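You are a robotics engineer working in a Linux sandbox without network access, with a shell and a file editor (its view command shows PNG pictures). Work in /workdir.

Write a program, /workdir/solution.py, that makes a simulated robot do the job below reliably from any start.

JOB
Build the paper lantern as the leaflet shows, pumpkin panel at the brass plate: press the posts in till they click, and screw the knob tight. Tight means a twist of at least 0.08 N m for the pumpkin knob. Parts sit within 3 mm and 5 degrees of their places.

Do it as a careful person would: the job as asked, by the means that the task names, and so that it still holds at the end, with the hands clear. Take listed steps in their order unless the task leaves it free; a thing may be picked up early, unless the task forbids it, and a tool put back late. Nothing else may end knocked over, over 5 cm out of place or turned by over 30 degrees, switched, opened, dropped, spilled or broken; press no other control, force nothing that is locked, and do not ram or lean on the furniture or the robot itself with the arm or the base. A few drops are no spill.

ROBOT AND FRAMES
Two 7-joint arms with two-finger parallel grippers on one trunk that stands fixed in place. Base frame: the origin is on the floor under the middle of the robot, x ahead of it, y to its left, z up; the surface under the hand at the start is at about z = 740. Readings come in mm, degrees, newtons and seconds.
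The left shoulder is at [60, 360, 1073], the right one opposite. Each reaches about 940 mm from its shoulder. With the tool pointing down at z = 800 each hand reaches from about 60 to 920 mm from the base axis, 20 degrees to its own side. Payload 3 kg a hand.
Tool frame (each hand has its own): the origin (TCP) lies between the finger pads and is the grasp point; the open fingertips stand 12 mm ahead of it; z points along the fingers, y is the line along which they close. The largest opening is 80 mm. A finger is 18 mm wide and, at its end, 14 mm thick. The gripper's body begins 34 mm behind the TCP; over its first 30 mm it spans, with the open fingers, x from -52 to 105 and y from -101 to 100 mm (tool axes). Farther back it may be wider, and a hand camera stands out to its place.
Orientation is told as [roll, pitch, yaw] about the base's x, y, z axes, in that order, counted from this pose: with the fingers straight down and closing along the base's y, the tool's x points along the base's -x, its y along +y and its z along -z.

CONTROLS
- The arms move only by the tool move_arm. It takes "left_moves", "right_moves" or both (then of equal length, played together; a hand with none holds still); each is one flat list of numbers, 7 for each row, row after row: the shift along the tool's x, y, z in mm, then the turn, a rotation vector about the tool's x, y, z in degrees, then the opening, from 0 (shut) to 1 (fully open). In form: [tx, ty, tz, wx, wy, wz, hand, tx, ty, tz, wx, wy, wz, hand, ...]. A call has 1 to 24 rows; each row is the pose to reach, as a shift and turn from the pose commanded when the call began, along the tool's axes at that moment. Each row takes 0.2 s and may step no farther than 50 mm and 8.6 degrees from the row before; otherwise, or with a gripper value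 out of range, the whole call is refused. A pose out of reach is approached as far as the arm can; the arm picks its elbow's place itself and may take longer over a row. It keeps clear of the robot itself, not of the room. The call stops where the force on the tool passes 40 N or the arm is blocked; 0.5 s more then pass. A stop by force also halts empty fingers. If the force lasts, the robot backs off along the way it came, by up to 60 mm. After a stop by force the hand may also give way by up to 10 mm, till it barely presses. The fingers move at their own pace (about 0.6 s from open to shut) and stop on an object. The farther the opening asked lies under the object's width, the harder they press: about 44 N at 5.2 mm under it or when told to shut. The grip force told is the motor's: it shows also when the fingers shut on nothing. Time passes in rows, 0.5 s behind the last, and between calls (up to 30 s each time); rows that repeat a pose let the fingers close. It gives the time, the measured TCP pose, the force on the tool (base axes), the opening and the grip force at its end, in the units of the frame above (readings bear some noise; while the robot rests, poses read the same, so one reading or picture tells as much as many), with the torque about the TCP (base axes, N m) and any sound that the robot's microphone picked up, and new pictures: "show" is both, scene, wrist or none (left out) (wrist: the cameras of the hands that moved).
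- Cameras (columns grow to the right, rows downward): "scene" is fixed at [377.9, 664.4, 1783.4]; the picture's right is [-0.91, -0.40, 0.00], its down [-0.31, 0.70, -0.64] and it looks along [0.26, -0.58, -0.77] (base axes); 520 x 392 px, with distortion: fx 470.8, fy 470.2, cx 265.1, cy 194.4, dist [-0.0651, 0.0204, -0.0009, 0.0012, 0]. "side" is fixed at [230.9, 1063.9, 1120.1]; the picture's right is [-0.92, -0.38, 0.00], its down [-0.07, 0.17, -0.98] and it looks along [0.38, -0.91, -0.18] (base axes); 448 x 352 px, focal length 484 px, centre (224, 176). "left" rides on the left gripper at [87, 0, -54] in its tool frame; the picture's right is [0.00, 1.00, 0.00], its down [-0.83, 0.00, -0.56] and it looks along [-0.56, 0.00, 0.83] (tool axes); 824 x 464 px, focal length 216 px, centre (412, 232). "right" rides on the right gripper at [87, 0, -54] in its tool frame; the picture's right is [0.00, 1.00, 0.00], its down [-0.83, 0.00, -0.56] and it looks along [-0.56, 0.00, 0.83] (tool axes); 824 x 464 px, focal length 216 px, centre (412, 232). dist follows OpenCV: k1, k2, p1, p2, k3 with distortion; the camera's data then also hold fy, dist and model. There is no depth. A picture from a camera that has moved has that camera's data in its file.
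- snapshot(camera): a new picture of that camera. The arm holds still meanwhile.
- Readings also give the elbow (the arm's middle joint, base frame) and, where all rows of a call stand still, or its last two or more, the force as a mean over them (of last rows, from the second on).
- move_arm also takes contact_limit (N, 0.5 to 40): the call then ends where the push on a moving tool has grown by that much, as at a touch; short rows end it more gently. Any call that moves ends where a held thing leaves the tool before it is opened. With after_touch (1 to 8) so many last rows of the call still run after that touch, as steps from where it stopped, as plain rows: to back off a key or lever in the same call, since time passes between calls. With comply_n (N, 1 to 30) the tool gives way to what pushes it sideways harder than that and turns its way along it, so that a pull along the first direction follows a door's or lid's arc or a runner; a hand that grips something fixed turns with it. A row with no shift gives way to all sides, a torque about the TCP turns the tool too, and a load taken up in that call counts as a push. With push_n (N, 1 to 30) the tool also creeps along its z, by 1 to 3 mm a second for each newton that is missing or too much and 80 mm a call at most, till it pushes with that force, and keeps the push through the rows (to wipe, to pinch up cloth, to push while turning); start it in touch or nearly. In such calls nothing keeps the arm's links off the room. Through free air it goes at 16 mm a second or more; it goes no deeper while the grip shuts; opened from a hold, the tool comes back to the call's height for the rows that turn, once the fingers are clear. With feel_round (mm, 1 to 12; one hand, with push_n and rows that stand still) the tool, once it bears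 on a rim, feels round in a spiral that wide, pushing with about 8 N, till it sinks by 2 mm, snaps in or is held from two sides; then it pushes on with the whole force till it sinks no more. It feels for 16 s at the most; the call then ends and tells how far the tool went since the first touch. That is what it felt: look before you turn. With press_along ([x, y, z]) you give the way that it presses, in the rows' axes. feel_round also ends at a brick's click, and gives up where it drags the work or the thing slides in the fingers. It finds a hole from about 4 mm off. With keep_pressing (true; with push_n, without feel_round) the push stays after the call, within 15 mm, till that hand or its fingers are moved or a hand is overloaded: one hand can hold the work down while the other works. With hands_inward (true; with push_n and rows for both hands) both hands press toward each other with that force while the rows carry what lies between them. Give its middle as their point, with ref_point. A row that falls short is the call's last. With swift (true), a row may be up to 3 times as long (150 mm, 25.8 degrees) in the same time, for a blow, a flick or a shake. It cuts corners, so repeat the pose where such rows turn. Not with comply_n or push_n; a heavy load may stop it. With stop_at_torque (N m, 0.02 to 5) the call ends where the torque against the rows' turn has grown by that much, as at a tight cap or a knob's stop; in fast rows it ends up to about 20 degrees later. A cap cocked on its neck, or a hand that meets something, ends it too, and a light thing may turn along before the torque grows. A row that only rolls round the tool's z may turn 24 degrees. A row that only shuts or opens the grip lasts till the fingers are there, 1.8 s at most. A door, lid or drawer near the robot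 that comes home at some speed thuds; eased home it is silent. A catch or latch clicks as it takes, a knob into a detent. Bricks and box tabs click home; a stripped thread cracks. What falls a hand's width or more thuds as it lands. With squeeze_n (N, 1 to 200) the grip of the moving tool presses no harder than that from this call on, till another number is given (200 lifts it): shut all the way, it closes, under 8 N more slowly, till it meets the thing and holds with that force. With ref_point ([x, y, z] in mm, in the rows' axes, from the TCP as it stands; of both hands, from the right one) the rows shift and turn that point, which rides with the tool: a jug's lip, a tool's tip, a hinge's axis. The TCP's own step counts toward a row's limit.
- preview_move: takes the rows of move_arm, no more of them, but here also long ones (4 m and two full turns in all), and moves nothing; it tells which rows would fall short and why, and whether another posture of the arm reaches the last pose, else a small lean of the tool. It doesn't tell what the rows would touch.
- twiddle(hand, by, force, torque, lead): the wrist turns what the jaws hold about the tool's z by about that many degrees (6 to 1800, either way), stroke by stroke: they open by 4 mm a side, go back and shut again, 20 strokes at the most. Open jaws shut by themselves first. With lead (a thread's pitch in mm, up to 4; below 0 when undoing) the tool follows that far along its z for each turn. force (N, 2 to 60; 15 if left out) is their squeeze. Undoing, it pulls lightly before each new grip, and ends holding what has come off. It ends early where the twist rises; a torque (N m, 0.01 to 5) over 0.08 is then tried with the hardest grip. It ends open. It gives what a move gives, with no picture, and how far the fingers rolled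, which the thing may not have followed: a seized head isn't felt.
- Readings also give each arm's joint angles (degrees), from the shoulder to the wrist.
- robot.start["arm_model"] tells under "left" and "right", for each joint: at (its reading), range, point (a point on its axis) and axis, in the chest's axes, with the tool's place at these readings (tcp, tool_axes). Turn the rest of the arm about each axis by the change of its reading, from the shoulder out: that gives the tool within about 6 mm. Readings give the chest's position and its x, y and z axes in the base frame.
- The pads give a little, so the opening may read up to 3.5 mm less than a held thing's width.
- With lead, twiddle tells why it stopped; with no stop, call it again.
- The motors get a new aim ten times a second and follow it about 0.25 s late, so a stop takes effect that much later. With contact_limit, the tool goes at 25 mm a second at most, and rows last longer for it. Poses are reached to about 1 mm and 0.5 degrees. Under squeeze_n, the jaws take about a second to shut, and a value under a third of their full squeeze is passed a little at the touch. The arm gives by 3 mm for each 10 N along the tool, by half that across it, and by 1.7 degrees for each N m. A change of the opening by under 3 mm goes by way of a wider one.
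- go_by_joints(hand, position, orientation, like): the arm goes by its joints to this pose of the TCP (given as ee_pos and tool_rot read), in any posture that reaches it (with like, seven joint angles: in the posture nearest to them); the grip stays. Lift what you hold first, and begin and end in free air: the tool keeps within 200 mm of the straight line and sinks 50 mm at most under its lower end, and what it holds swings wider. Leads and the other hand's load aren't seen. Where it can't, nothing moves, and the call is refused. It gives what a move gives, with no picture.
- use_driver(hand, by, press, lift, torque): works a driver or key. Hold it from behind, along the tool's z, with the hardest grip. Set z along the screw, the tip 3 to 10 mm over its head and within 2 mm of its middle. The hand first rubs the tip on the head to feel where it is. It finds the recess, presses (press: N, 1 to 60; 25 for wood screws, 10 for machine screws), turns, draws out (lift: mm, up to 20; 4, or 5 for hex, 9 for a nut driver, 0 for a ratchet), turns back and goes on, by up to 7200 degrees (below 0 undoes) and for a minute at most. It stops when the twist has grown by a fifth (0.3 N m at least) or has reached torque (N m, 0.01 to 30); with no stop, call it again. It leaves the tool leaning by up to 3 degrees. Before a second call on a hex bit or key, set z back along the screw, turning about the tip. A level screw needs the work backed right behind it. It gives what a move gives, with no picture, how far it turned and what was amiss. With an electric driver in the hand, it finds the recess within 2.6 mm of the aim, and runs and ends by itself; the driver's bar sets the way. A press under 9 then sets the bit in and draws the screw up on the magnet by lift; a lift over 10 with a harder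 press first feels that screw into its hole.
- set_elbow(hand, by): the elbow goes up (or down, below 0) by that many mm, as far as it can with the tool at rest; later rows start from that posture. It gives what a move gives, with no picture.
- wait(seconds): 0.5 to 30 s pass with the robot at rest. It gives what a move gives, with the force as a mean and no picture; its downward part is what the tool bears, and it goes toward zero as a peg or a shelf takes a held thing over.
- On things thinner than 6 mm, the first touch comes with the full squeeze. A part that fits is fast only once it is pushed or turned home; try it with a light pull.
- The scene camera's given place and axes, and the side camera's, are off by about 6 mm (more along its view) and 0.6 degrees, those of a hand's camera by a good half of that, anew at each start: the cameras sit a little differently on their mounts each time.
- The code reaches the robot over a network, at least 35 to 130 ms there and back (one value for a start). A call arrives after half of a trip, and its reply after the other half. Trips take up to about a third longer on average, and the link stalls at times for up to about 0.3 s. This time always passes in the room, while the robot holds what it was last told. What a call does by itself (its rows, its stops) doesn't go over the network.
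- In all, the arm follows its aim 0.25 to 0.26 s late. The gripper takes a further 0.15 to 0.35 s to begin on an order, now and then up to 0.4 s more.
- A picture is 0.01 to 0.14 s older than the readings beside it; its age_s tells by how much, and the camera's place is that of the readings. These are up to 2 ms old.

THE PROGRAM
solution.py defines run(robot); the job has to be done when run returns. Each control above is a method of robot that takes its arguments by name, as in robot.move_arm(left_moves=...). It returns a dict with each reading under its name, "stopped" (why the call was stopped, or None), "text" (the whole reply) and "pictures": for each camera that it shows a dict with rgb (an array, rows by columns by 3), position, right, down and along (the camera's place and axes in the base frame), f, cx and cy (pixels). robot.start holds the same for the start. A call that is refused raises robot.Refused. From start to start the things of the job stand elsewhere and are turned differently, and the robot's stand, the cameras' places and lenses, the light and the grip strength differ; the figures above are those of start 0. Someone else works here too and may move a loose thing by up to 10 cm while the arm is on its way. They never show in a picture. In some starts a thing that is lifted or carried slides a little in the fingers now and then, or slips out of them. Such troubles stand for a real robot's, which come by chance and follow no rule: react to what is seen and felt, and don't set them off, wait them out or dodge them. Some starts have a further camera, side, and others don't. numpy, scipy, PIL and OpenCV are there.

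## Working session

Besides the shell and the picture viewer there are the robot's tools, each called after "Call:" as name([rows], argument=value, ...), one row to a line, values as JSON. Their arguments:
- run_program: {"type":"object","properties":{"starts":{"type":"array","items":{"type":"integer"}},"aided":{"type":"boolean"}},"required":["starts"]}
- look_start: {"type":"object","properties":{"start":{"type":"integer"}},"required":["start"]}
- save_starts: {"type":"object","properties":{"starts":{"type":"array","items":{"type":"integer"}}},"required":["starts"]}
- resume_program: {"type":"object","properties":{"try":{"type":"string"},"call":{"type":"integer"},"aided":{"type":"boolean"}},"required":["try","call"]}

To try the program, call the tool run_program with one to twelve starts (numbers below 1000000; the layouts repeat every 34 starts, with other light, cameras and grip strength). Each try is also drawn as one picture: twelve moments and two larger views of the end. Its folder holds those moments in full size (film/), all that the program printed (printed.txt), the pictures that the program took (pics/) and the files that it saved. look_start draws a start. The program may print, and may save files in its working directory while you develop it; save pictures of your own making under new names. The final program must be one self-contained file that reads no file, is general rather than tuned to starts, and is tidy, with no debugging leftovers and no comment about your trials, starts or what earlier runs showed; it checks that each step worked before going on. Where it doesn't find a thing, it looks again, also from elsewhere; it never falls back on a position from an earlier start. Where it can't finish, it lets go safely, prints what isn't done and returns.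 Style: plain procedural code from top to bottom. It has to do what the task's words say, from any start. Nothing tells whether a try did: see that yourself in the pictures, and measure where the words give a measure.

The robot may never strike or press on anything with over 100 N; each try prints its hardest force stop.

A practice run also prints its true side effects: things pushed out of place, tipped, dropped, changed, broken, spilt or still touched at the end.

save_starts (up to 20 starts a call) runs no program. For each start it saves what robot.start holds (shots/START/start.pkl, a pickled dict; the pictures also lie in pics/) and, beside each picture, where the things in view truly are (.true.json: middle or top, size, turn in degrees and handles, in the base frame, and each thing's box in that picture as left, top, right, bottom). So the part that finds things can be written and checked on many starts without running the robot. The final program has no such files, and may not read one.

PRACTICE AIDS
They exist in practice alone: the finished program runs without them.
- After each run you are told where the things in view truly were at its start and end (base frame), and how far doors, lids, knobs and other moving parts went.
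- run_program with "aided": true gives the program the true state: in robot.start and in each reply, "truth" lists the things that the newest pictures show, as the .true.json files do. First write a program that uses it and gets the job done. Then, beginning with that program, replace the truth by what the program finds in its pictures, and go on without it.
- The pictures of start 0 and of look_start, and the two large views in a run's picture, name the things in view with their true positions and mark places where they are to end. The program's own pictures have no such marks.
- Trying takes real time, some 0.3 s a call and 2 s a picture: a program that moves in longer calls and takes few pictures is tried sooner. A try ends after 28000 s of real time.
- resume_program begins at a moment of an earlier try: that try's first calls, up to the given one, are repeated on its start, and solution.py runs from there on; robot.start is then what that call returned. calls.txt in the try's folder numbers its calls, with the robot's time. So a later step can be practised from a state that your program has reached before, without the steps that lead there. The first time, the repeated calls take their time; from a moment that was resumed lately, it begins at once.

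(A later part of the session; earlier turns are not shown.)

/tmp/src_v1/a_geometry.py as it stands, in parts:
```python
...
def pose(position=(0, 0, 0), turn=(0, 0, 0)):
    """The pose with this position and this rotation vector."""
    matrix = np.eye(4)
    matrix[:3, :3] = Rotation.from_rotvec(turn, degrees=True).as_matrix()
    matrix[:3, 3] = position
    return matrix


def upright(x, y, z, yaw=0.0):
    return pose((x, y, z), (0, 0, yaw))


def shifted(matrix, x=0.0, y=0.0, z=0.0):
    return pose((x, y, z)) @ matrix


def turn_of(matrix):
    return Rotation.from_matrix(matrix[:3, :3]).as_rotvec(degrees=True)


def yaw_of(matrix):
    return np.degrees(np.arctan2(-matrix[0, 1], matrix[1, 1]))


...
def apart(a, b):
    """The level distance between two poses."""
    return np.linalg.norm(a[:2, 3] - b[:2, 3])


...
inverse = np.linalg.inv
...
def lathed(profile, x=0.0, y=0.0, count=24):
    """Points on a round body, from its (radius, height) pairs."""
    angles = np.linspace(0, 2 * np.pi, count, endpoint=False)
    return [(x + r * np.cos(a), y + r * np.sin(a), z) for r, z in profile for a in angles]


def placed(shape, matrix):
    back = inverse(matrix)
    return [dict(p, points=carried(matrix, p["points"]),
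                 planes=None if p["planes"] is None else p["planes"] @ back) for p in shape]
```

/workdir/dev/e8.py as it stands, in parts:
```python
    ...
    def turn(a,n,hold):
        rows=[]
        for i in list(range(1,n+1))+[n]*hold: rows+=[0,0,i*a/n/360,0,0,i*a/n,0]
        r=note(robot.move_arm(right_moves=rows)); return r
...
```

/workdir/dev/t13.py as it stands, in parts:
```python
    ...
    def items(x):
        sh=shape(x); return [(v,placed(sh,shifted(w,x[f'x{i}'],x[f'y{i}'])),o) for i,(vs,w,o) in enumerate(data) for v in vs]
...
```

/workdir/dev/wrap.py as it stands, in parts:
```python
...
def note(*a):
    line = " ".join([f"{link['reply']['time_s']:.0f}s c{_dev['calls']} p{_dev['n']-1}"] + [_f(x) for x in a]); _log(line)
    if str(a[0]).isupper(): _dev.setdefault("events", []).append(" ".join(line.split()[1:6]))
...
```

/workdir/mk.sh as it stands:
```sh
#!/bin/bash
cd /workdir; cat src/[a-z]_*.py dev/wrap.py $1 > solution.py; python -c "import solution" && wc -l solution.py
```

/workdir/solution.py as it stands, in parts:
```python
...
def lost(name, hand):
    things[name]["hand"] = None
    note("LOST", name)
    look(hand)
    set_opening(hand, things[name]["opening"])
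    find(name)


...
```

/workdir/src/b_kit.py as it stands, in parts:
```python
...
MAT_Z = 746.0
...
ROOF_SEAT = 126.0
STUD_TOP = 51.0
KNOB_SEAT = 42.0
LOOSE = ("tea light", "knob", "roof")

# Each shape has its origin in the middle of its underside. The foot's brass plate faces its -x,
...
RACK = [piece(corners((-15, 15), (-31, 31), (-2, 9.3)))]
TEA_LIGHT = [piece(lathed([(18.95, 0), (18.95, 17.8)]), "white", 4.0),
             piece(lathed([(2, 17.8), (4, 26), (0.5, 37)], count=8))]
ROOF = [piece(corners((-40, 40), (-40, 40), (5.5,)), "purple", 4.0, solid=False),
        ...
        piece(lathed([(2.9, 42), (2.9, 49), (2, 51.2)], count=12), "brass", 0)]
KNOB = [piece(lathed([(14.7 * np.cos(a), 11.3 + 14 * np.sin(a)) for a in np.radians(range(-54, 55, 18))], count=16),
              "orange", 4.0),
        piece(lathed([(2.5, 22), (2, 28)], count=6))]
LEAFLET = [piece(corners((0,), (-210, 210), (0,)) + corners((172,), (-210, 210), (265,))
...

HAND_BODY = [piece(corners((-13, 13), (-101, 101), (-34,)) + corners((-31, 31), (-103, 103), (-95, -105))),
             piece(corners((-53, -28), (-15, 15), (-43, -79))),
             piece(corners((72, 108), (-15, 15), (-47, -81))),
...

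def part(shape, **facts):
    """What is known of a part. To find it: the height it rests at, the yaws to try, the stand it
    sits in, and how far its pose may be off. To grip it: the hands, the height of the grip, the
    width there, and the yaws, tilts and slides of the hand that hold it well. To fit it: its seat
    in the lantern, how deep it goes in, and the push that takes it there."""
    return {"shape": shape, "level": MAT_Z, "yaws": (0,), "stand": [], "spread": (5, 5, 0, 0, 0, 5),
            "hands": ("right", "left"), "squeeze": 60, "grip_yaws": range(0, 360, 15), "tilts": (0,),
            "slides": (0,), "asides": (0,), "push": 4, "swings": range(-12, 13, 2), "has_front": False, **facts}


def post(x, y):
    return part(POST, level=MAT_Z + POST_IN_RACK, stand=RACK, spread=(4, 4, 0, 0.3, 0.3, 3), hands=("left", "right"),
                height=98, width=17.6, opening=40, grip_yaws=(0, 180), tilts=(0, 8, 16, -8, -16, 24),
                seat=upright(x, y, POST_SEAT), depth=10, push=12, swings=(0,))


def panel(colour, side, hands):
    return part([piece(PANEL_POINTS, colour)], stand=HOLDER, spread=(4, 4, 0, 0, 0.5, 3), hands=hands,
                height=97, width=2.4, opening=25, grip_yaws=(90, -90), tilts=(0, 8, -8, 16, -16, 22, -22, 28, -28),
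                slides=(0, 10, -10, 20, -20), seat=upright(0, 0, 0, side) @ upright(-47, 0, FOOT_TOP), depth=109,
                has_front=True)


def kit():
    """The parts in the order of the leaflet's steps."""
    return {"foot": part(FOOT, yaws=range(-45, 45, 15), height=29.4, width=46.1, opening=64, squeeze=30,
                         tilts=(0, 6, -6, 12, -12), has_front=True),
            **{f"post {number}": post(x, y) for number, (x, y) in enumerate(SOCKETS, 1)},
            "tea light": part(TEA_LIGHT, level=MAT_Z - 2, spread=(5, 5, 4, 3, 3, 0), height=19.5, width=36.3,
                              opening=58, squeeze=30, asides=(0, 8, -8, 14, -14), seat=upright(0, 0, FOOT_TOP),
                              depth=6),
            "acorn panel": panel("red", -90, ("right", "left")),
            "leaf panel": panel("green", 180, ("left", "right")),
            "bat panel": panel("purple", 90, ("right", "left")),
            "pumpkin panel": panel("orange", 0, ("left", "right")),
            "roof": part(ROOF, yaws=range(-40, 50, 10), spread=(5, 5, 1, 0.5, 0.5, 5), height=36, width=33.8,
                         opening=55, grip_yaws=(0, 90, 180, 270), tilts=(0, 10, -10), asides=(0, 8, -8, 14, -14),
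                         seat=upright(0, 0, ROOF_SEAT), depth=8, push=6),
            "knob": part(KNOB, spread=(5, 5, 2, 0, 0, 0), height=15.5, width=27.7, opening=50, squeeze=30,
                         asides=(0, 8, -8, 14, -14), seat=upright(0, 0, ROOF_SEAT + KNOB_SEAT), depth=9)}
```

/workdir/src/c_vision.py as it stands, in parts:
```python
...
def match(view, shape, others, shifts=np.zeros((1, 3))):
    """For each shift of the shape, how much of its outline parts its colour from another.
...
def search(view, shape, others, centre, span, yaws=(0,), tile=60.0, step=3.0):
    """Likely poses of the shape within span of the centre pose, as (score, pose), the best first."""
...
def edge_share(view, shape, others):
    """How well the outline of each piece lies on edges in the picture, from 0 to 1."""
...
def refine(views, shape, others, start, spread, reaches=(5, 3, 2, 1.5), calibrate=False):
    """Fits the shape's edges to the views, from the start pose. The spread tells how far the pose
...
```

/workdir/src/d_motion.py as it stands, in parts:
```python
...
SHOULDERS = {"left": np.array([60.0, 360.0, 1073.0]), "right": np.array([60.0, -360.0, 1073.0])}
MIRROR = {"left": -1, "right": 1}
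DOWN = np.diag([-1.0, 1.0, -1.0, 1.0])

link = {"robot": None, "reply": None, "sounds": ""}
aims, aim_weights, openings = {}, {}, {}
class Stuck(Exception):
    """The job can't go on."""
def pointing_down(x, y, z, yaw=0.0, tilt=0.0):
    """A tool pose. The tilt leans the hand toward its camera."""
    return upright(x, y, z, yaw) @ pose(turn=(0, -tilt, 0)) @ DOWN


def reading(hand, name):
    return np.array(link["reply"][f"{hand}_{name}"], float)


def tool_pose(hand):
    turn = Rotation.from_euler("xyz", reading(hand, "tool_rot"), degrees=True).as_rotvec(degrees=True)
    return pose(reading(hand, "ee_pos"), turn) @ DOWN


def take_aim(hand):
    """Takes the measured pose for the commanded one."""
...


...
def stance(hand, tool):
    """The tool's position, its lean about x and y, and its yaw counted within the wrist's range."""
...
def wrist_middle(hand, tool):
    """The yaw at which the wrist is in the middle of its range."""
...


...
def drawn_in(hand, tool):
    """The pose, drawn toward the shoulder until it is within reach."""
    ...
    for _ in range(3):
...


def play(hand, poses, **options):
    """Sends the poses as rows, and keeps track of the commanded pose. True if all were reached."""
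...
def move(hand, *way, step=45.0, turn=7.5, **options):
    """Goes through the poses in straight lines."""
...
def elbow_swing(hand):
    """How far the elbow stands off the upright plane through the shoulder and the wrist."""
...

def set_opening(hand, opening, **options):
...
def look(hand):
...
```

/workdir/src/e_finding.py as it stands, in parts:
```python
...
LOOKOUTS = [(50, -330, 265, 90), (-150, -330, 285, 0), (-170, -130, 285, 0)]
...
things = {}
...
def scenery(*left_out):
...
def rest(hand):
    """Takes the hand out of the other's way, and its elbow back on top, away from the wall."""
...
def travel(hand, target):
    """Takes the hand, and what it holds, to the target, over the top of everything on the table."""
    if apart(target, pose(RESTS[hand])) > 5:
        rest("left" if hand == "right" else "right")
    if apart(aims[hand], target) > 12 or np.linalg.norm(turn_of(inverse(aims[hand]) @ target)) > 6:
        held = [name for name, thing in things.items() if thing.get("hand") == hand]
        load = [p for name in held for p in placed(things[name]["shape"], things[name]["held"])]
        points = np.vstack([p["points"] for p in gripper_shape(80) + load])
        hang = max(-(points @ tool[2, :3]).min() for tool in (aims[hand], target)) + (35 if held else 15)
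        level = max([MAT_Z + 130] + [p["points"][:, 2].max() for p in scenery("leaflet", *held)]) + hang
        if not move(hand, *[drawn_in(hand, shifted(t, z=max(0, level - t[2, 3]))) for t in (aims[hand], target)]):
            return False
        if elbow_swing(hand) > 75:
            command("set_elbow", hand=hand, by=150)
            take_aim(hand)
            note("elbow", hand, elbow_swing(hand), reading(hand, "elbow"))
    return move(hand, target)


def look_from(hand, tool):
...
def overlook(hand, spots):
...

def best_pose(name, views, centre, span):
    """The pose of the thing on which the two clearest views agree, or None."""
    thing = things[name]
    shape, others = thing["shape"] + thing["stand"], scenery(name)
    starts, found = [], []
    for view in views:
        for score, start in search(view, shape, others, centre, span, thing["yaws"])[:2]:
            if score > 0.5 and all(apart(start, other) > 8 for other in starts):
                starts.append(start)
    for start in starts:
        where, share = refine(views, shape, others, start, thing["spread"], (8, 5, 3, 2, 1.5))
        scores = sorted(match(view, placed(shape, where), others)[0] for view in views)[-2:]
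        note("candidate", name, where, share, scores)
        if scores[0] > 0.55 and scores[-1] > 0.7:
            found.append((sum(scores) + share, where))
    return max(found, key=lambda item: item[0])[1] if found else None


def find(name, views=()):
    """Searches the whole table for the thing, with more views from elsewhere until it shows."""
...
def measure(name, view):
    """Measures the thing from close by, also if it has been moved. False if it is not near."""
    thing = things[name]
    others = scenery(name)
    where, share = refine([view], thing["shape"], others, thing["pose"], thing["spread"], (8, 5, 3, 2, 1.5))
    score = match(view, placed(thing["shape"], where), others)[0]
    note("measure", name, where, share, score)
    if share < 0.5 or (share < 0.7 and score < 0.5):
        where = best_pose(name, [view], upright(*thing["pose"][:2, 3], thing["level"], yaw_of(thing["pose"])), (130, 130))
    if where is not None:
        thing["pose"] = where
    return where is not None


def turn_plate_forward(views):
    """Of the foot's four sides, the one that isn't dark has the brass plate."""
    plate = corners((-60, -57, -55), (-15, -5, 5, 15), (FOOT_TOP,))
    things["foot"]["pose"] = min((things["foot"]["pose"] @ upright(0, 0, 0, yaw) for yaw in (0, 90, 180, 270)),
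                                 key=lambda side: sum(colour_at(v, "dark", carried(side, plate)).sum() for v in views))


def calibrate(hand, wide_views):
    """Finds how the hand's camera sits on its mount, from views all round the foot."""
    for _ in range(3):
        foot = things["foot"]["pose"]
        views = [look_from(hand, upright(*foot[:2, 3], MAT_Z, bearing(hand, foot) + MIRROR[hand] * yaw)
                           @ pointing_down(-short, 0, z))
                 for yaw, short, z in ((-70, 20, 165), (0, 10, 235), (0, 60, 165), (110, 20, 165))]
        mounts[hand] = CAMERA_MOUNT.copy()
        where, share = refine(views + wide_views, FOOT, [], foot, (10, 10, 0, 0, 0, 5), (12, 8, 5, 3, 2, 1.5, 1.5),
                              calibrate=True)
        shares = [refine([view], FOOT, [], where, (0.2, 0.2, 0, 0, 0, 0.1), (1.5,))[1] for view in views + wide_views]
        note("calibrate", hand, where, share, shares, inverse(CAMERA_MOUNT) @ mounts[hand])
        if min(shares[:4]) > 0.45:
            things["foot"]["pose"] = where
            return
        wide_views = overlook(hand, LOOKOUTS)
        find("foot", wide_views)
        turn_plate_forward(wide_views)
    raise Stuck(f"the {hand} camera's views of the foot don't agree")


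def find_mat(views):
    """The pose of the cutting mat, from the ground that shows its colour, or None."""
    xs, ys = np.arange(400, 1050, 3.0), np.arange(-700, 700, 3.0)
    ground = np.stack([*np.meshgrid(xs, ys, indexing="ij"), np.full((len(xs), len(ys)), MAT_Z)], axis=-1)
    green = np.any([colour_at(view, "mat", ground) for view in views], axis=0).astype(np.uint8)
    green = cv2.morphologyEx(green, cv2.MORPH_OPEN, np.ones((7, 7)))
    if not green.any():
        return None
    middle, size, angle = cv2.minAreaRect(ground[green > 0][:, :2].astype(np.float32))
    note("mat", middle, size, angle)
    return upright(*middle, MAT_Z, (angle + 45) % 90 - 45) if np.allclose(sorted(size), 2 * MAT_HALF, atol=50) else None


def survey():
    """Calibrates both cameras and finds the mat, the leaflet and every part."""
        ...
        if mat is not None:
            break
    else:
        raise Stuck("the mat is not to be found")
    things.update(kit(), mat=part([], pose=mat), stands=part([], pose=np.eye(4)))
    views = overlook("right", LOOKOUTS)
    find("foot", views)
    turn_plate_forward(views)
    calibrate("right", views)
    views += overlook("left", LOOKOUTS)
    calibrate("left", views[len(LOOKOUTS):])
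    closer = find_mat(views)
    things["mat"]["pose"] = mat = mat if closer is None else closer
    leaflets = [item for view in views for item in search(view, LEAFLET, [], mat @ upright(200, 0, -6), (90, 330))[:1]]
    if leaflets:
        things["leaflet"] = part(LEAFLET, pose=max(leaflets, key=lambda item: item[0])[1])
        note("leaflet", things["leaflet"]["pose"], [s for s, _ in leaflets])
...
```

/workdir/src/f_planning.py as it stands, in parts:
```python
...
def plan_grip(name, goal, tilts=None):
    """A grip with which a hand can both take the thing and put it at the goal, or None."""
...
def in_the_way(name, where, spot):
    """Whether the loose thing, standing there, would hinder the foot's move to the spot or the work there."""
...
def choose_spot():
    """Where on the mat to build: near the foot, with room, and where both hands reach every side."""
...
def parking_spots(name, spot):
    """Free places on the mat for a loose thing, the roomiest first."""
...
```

```bash
cd /workdir; cat > dev/ed.py <<'E'
def sub(f,a,b):
    f='/workdir/src/'+[x for x in __import__('os').listdir('/workdir/src') if x.startswith(f)][0]
    s=open(f).read(); assert s.count(a)==1,(f,a,s.count(a)); open(f,'w').write(s.replace(a,b))
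def redefine(f,name,text):
    import re,os
    f='/workdir/src/'+[x for x in os.listdir('/workdir/src') if x.startswith(f)][0]
    s=open(f).read(); m=re.search(r'^def %s\(.*?(?=\n\n\n|\Z)'%name,s,re.S|re.M); assert m,name
    tail=s[m.end():]
    open(f,'w').write(s[:m.start()]+text.strip('\n')+(tail if tail else '\n'))
E
cd dev; python - <<'E'
from ed import *
sub('b','lathed([(18.95, 0), (18.95, 17.8)])','lathed([(19.1, 1.1), (19.1, 17.5)])')
sub('b','[(2, 17.8), (4, 26)','[(2, 17.5), (4, 26)')
sub('b','''lathed([(14.7 * np.cos(a), 11.3 + 14 * np.sin(a)) for a in np.radians(range(-54, 55, 18))], count=16),
              "orange", 4.0),''','''lathed([(14.8 * np.cos(a), 10.8 + 14.3 * np.sin(a)) for a in np.radians(range(-42, 37, 13))], count=16),
              "orange", 4.0),''')
sub('b','[(2.5, 22), (2, 28)]','[(2.5, 19), (2, 28)]')
sub('b','''LOOSE = ("tea light", "knob", "roof")
''','''KNOB_PITCH = 1.0
LOOSE = ("tea light", "knob", "roof")
''')
redefine('b','part','''
def part(shape, **facts):
    """What is known of a part.

    To find it: the level it rests at, the yaws and leans to try, the stand it sits in, the spread
    of its pose, and the least match with a picture that counts. To grip it: the hands, the height
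    of the grip, the width there, the yaws, tilts and slides of the hand that hold it well, and the
    swings it may make in the hand. To fit it: its seat in the lantern, the depth it goes in, the
    push that takes it there, and the leeway above the seat within which it is home.
    """
    return {"shape": shape, "level": MAT_Z, "yaws": (0,), "leans": [], "stand": [], "spread": (5, 5, 0, 0, 0, 5),
            "least_match": 0.7, "hands": ("right", "left"), "squeeze": 60, "grip_yaws": range(0, 360, 15),
            "tilts": (0,), "slides": (0,), "asides": (0,), "swings": (0,), "push": 4, "leeway": 2.5,
            "has_front": False, **facts}
''')
sub('b','depth=10, push=12, swings=(0,))','depth=10, push=12, leeway=1.0)')
sub('b','''                has_front=True)


def kit''','''                swings=range(-12, 13, 2), has_front=True)


def kit''')
sub('b','''tilts=(0, 6, -6, 12, -12), has_front=True),''','''tilts=(0, 6, -6, 12, -12), least_match=0.55, has_front=True),''')
sub('b','''                              depth=6),''','''                              depth=6, leans=LEANS),''')
sub('b','''seat=upright(0, 0, ROOF_SEAT), depth=8, push=6),''','''swings=range(-12, 13, 2), seat=upright(0, 0, ROOF_SEAT), depth=8, push=6),''')
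sub('b','''ROOF_SEAT + KNOB_SEAT), depth=9)}''','''ROOF_SEAT + KNOB_SEAT), depth=9,
                         leeway=7.3)}''')
sub('b','''
HAND_BODY =''','''# How a small thing may lean on the mat's edge.
LEANS = [pose((0, 0, 9)) @ pose(turn=(20 * np.cos(a), 20 * np.sin(a), 0)) @ pose((0, 0, -9))
         for a in np.radians(range(0, 360, 45))]

HAND_BODY =''')
sub('b','STUD_TOP = 51.0\n','')
sub('d','''MIRROR = {"left": -1, "right": 1}
''','''MIRROR = {"left": -1, "right": 1}
OTHER = {"left": "right", "right": "left"}
''')
sub('e','rest("left" if hand == "right" else "right")','rest(OTHER[hand])')
sub('e','''def best_pose(''','''def fit_edges(name, views, start):
    """The pose near the start that suits the views best, and the share of the outline that fits."""
    thing = things[name]
    shape, others = thing["shape"] + thing["stand"], scenery(name)
    fits = [refine(views, shape, others, start, thing["spread"], (8, 5, 3, 2, 1.5))]
    if fits[0][1] < 0.85:
        fits += [refine(views, shape, others, start @ lean, thing["spread"], (8, 5, 3, 2, 1.5)) for lean in thing["leans"]]
    return max(fits, key=lambda item: item[1])


def best_pose(''')
sub('e','''        where, share = refine(views, shape, others, start, thing["spread"], (8, 5, 3, 2, 1.5))
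        scores''','''        where, share = fit_edges(name, views, start)
        scores''')
sub('e','if scores[0] > 0.55 and scores[-1] > 0.7:','if share > 0.3 and scores[-1] > thing["least_match"] and scores[0] > thing["least_match"] - 0.15:')
sub('e','''            if score > 0.5 and all(''','''            if score > thing["least_match"] - 0.2 and all(''')
sub('e','''    others = scenery(name)
    where, share = refine([view], thing["shape"], others, thing["pose"], thing["spread"], (8, 5, 3, 2, 1.5))
    score = match(view, placed(thing["shape"], where), others)[0]
''','''    where, share = fit_edges(name, [view], thing["pose"])
    score = match(view, placed(thing["shape"], where), scenery(name))[0]
''')
sub('e','''            things["foot"]["pose"] = where
            return
        wide_views = overlook(hand, LOOKOUTS)
        find("foot", wide_views)
        turn_plate_forward(wide_views)
''','''            things["foot"]["pose"] = where
            turn_plate_forward(views)
            note("plate", things["foot"]["pose"])
            return
        wide_views = overlook(hand, LOOKOUTS)
        find("foot", wide_views)
''')
sub('e','''    turn_plate_forward(views)
    calibrate("right"''','''    calibrate("right"''')
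sub('e','''    middle, size, angle = cv2.minAreaRect(ground[green > 0][:, :2].astype(np.float32))
''','''    _, patches = cv2.connectedComponents(cv2.dilate(green, np.ones((11, 11))))
    largest = (green > 0) & (patches == np.bincount(patches[green > 0]).argmax())
    middle, size, angle = cv2.minAreaRect(ground[largest][:, :2].astype(np.float32))
''')
E
cat > /workdir/src/g_job.py <<'E'


# ---------------------------------------------------------------- handling

def raise_hand(hand, rise, step=10):
    move(hand, drawn_in(hand, shifted(aims[hand], z=rise)), step=step)


def approach(name, plan):
    """Brings the open hand round the thing, measuring it on the way. False if it has moved."""
    thing, hand = things[name], plan["hand"]
    grip = plan["grip"] @ pose((0, plan["aside"], 0))
    planned = thing["pose"]
    top = max(p["points"][:, 2].max() for p in thing["shape"]) - thing["height"]
    openings[hand] = plan["opening"]
    for rise in (max(top + 35, MAT_Z + 160 - (planned @ grip)[2, 3]), top + 22, 0):
        target = shifted(thing["pose"] @ grip, z=rise)
        if rise > top + 22:
            arrived = travel(hand, drawn_in(hand, target))
        else:
            arrived = move(hand, target, step=5, contact_limit=4)
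        if not measure(name, look(hand)):
            note("GONE", name)
            find(name)
            return False
        moved = apart(thing["pose"], planned) > 8 or np.linalg.norm(turn_of(inverse(planned) @ thing["pose"])) > 10
        if moved or not arrived:
            note("MOVED" if moved else "BLOCKED", name)
            return False
    return apart(thing["pose"] @ grip, tool_pose(hand)) < 2.5


def holds(name, hand):
    return abs(reading(hand, "width") - things[name]["width"]) < 2


def close_on(name, plan):
    """Shuts the hand and notes how the thing lies in it. False if the width is not the thing's."""
    thing, hand = things[name], plan["hand"]
    slack = inverse(tool_pose(hand)) @ thing["pose"] @ plan["grip"]
    set_opening(hand, 0, squeeze_n=thing["squeeze"])
    note("closed", name, reading(hand, "width"), slack)
    if not holds(name, hand):
        note("WIDTH", name)
        set_opening(hand, plan["opening"])
        return False
    thing.update(hand=hand, taken_from=thing["pose"],
                 held=pose(slack[:3, 3] * (1, 0, 1), (0, turn_of(slack)[1], 0)) @ inverse(plan["grip"]))
    return True


def let_go(name, hand):
    thing = things[name]
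    thing.update(hand=None, pose=tool_pose(hand) @ thing["held"])
    set_opening(hand, thing["opening"])
    raise_hand(hand, 45)


def pick(name, goal, tilts=None):
    """Takes the thing with a grip that suits the goal. Returns the plan, or None if there is no such grip."""
    for _ in range(6):
        plan = plan_grip(name, goal, tilts)
        if plan is None:
            return None
        if approach(name, plan) and close_on(name, plan):
            return plan
        raise_hand(plan["hand"], 45)
    raise Stuck(f"the {name} can't be gripped")


def lift(name, hand):
    raise_hand(hand, 26, step=6)
    return holds(name, hand)


def carry(name, hand, where):
    """Takes the held thing to this pose. False if it is lost on the way."""
    travel(hand, drawn_in(hand, where @ inverse(things[name]["held"])))
    return holds(name, hand)


def measure_held(name, hand):
    """Measures how the thing lies in the hand, where it may have slid or swung. The other hand's
    camera shows it from the side. Returns this hand's view."""
    thing = things[name]
    view, side_view = look(hand), look(OTHER[hand])
    side_view["fingers"] += view["fingers"]
    tool, shape, others = view["tool"], placed(thing["shape"], thing["held"]), scenery(name)

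    def merit(where):
        return sum(edge_share(v, placed(shape, where), others) for v in (view, side_view))

    def fitted(start):
        return refine([view, side_view], shape, others, start, (0.7, 0.4, 1.5, 0.1, 0.5, 0.2))[0]

    where = fitted(tool)
    note("held", name, inverse(tool) @ where, [edge_share(v, placed(shape, where), others) for v in (view, side_view)])
    if merit(where) < 1.55:
        starts = [shifted(tool, z=-drop) @ pose(turn=(0, swing, 0)) for drop in range(-8, 32) for swing in thing["swings"]]
        slid = max((fitted(start) for start in sorted(starts, key=merit)[-4:]), key=merit)
        note("   loose", inverse(tool) @ slid, [edge_share(v, placed(shape, slid), others) for v in (view, side_view)])
        if merit(slid) > merit(where) + 0.25:
            note("SLID", name, inverse(tool) @ slid)
            where = slid
    thing["held"] = inverse(tool) @ where @ thing["held"]
    thing["pose"] = tool @ thing["held"]
    return view


def recover(name, hand):
    """Looks for a thing that has left the hand."""
    things[name]["hand"] = None
    note("LOST", name)
    look(hand)
    set_opening(hand, things[name]["opening"])
    find(name)


def put_down(name, hand, where):
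    """Lowers the held thing at this pose until it bears, and lets go. False if it is lost on the way."""
    if not carry(name, hand, shifted(where, z=25)):
        return False
    measure_held(name, hand)
    move(hand, shifted(where, z=22) @ inverse(things[name]["held"]))
    move(hand, shifted(where, z=-10) @ inverse(things[name]["held"]), step=2, contact_limit=3)
    let_go(name, hand)
    return True


def park(name, spot):
    """Moves a loose thing to a free place on the mat."""
    for goal in parking_spots(name, spot):
        plan = pick(name, goal, (0, 4, -4, 8, -8, 12, -12, 20, -20, 30, -30))
        if plan is not None:
            hand = plan["hand"]
            if not (lift(name, hand) and put_down(name, hand, goal @ upright(0, 0, 0, plan["turn"]))):
                recover(name, hand)
            elif not measure(name, look(hand)):
                find(name)
            return
    raise Stuck(f"the {name} is out of the hands' reach")


# ---------------------------------------------------------------- the leaflet's steps

STROKE = 168.0
TIGHT = 0.18


def set_foot():
    """Slides the foot, by its ring, to a spot where both hands can work on it."""
    foot = things["foot"]
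    spot = choose_spot()
    note("spot", spot)
    for _ in range(5):
        for name in LOOSE:
            if in_the_way(name, things[name]["pose"], spot):
                park(name, spot)
        if apart(foot["pose"], spot) < 4 and abs(yaw_of(inverse(spot) @ foot["pose"])) < 5:
            return
        start = foot["pose"]
        plan = pick("foot", spot)
        if plan is None:
            break
        hand = plan["hand"]
        if apart(foot["pose"], start) < 8:
            move(hand, spot @ inverse(foot["held"]), step=6, turn=4, contact_limit=12)
        let_go("foot", hand)
        foot["pose"] = upright(*foot["pose"][:2, 3], MAT_Z, yaw_of(foot["pose"]))
        if not measure("foot", look(hand)):
            find("foot")
    raise Stuck("the foot can't be brought within reach")


def seat_of(name, turn=0):
    return things["foot"]["pose"] @ things[name]["seat"] @ upright(0, 0, 0, turn)


def above_seat(name, hand):
    return (tool_pose(hand) @ things[name]["held"])[2, 3] - seat_of(name)[2, 3]


def is_home(name, hand):
    return "snap" in link["sounds"] or above_seat(name, hand) < things[name]["leeway"]


def line_up(name, plan):
    """Brings the held part right over its seat, measuring both. False if the part is lost."""
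    thing, hand = things[name], plan["hand"]
    gaps = [125, 30] if name == "tea light" else [42, 10]
    for _ in range(6):
        if not carry(name, hand, shifted(seat_of(name, plan["turn"]), z=thing["depth"] + gaps[0])):
            return False
        aimed = seat_of(name, plan["turn"]) @ inverse(thing["held"])
        if not measure("foot", measure_held(name, hand)):
            note("GONE", "foot")
            find("foot")
        elif apart(aimed, seat_of(name, plan["turn"]) @ inverse(thing["held"])) < 5:
            gaps.pop(0)
            if not gaps:
                return True
    raise Stuck(f"the {name} can't be lined up with its seat")


def lower_in(name, plan, nudge):
    """Lowers the held part into its seat until it bears. A post that hasn't clicked is pressed on,
    and the knob is given its first turn."""
    thing, hand = things[name], plan["hand"]
    tool = shifted(seat_of(name, plan["turn"]) @ inverse(thing["held"]), *nudge)
    move(hand, shifted(tool, z=thing["depth"] + 5))
    stages = [(thing["depth"] - 12, 1.5), (6, 5.0)] if thing["depth"] > 20 else []
    for height, step in stages + [(-7, 1.0)]:
        if not move(hand, shifted(tool, z=height), step=step, contact_limit=thing["push"]):
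            break
    note("lowered", name, above_seat(name, hand), inverse(tool) @ tool_pose(hand), reading(hand, "ft_force"), reading(hand, "ft_torque"), link["sounds"])
    if name.startswith("post") and "snap" not in link["sounds"] and above_seat(name, hand) < 5:
        note("NOSNAP")
        move(hand, shifted(tool, z=-12), step=1, contact_limit=2 * thing["push"])
    if name == "knob" and above_seat(name, hand) < thing["depth"] + 2:
        move(hand, aims[hand] @ pose(turn=(0, 0, STROKE)), turn=8.4, push_n=3)
        take_aim(hand)
        note("started", above_seat(name, hand), tool_pose(hand))


def bring_home(name, plan):
    """Puts the held part in its seat; after a miss it measures anew and aims a little to one side.
    False if the part is lost."""
    hand = plan["hand"]
    for nudge in [(0, 0), (0, 0), (0.9, 0), (-0.9, 0), (0, 0.9), (0, -0.9), (0, 0), (1, 1), (-1, -1), (1, -1), (-1, 1)]:
        if not line_up(name, plan):
            return False
        lower_in(name, plan, nudge)
        if not holds(name, hand):
            return False
        if "snap" not in link["sounds"]:
            measure_held(name, hand)
        if is_home(name, hand):
            return True
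        note("MISS", name, round(above_seat(name, hand)))
        raise_hand(hand, things[name]["depth"] + 10 - above_seat(name, hand), step=5)
    raise Stuck(f"the {name} doesn't go in")


def resists(hand):
    """Twists on slowly. True if the twist grows well past what counts as tight."""
    for _ in range(8):
        play(hand, [aims[hand] @ pose(turn=(0, 0, 3))] * 8)
        note("twist", reading(hand, "ft_torque"), reading(hand, "ft_force"), reading(hand, "width"), tool_pose(hand))
        if reading(hand, "ft_torque")[2] > TIGHT:
            return True
    return False


def screw_tight(hand):
    """Runs the knob down its stud stroke by stroke, pressing so that the lantern doesn't turn along.
    False if the knob is lost."""
    knob = things["knob"]
    rise = above_seat("knob", hand)
    knob.update(hand=None, pose=shifted(seat_of("knob"), z=rise))
    for _ in range(24):
        set_opening(hand, knob["opening"])
        yaw = wrist_middle(hand, aims[hand]) + STROKE / 2
        move(hand, aims[hand] @ pose(turn=(0, 0, stance(hand, aims[hand])[5] - yaw)), turn=20)
        view = look(hand)
        if not measure("foot", view):
            find("foot")
        knob["pose"] = shifted(seat_of("knob"), z=rise)
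        note("knob seen", rise, inverse(seat_of("knob")) @ fit_edges("knob", [view], knob["pose"])[0])
        grip = pointing_down(*shifted(knob["pose"], z=knob["height"])[:3, 3], yaw)
        travel(hand, grip)
        set_opening(hand, 0, squeeze_n=knob["squeeze"])
        if not holds("knob", hand):
            return False
        move(hand, shifted(grip, z=-2))
        note("pressed", reading(hand, "ft_force"), reading(hand, "width"))
        if move(hand, aims[hand] @ pose(turn=(0, 0, STROKE)), turn=12, stop_at_torque=0.15):
            note("stroke", reading(hand, "ft_torque"), reading(hand, "ft_force"), tool_pose(hand), elbow_swing(hand))
            rise = max(0.0, rise - KNOB_PITCH * STROKE / 360)
        else:
            note("stopped", reading(hand, "ft_torque"), reading(hand, "ft_force"), tool_pose(hand))
            move(hand, shifted(aims[hand], z=-2))
            if resists(hand):
                raise_hand(hand, 2)
                return True
    raise Stuck("the knob doesn't get tight")


def sits(name, hand):
    """Looks whether the part sits in its seat, from another side if need be."""
    thing = things[name]
    thing["pose"] = seat_of(name)
    _, _, z, _, _, yaw = stance(hand, aims[hand])
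    for yaw in (yaw, wrist_middle(hand, aims[hand]) - 45, wrist_middle(hand, aims[hand]) + 45):
        view = look_from(hand, pointing_down(*things["foot"]["pose"][:2, 3], max(z, MAT_Z + 185), yaw))
        measure("foot", view)
        thing["pose"] = seat_of(name)
        where, share = refine([view], thing["shape"], scenery(name), seat_of(name), (2, 2, 2, 0.5, 0.5, 1))
        note("sits", name, inverse(seat_of(name)) @ where, share)
        if share > 0.55 and np.linalg.norm((where - seat_of(name))[:3, 3]) < 2.2:
            return True
        note("UNSEEN", name)
    if share > 0.55:
        thing["pose"] = where
    else:
        find(name)
    return False


def fit(name):
    """Fetches the part and fits it to the lantern."""
    thing = things[name]
    for _ in range(5):
        plan = pick(name, seat_of(name))
        if plan is None and name in LOOSE:
            park(name, things["foot"]["pose"])
            continue
        if plan is None:
            raise Stuck(f"no hand can take the {name} to its seat")
        hand, link["sounds"] = plan["hand"], ""
        if name == "knob":
            plan["turn"] = wrist_middle(hand, seat_of(name)) + STROKE / 2 - yaw_of(seat_of(name) @ plan["grip"] @ DOWN)
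        if not (lift(name, hand) and bring_home(name, plan) and (name != "knob" or screw_tight(hand))):
            recover(name, hand)
            continue
        let_go(name, hand)
        if sits(name, hand):
            things["foot"]["shape"] = things["foot"]["shape"] + placed(things.pop(name)["shape"], thing["seat"])
            if name == "roof":
                things["foot"]["spread"] = (5, 5, 1, 0, 0, 5)
            return
    raise Stuck(f"the {name} can't be fitted")


def clear_hands():
    """Puts back whatever a hand still holds, and takes both hands away."""
    for name, thing in things.items():
        if thing.get("hand"):
            put_down(name, thing["hand"], thing["taken_from"])
    for hand in SHOULDERS:
        if openings[hand] == 0:
            set_opening(hand, 50)
            raise_hand(hand, 45)
        rest(hand)


def run(robot):
    link.update(robot=robot, reply=robot.start)
    things.clear()
    for hand in SHOULDERS:
        take_aim(hand)
        openings[hand] = 80
    to_do = list(kit())
    try:
        survey()
        while to_do:
            set_foot() if to_do[0] == "foot" else fit(to_do[0])
            to_do.pop(0)
        print("The lantern is built, and its knob is tight.")
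    except (Stuck, robot.Refused) as reason:
        print(f"Stopped: {reason}. Not done: {', '.join(to_do)}.")
    clear_hands()
E
cd /workdir; ./mk.sh
```

```text
1249 solution.py
```

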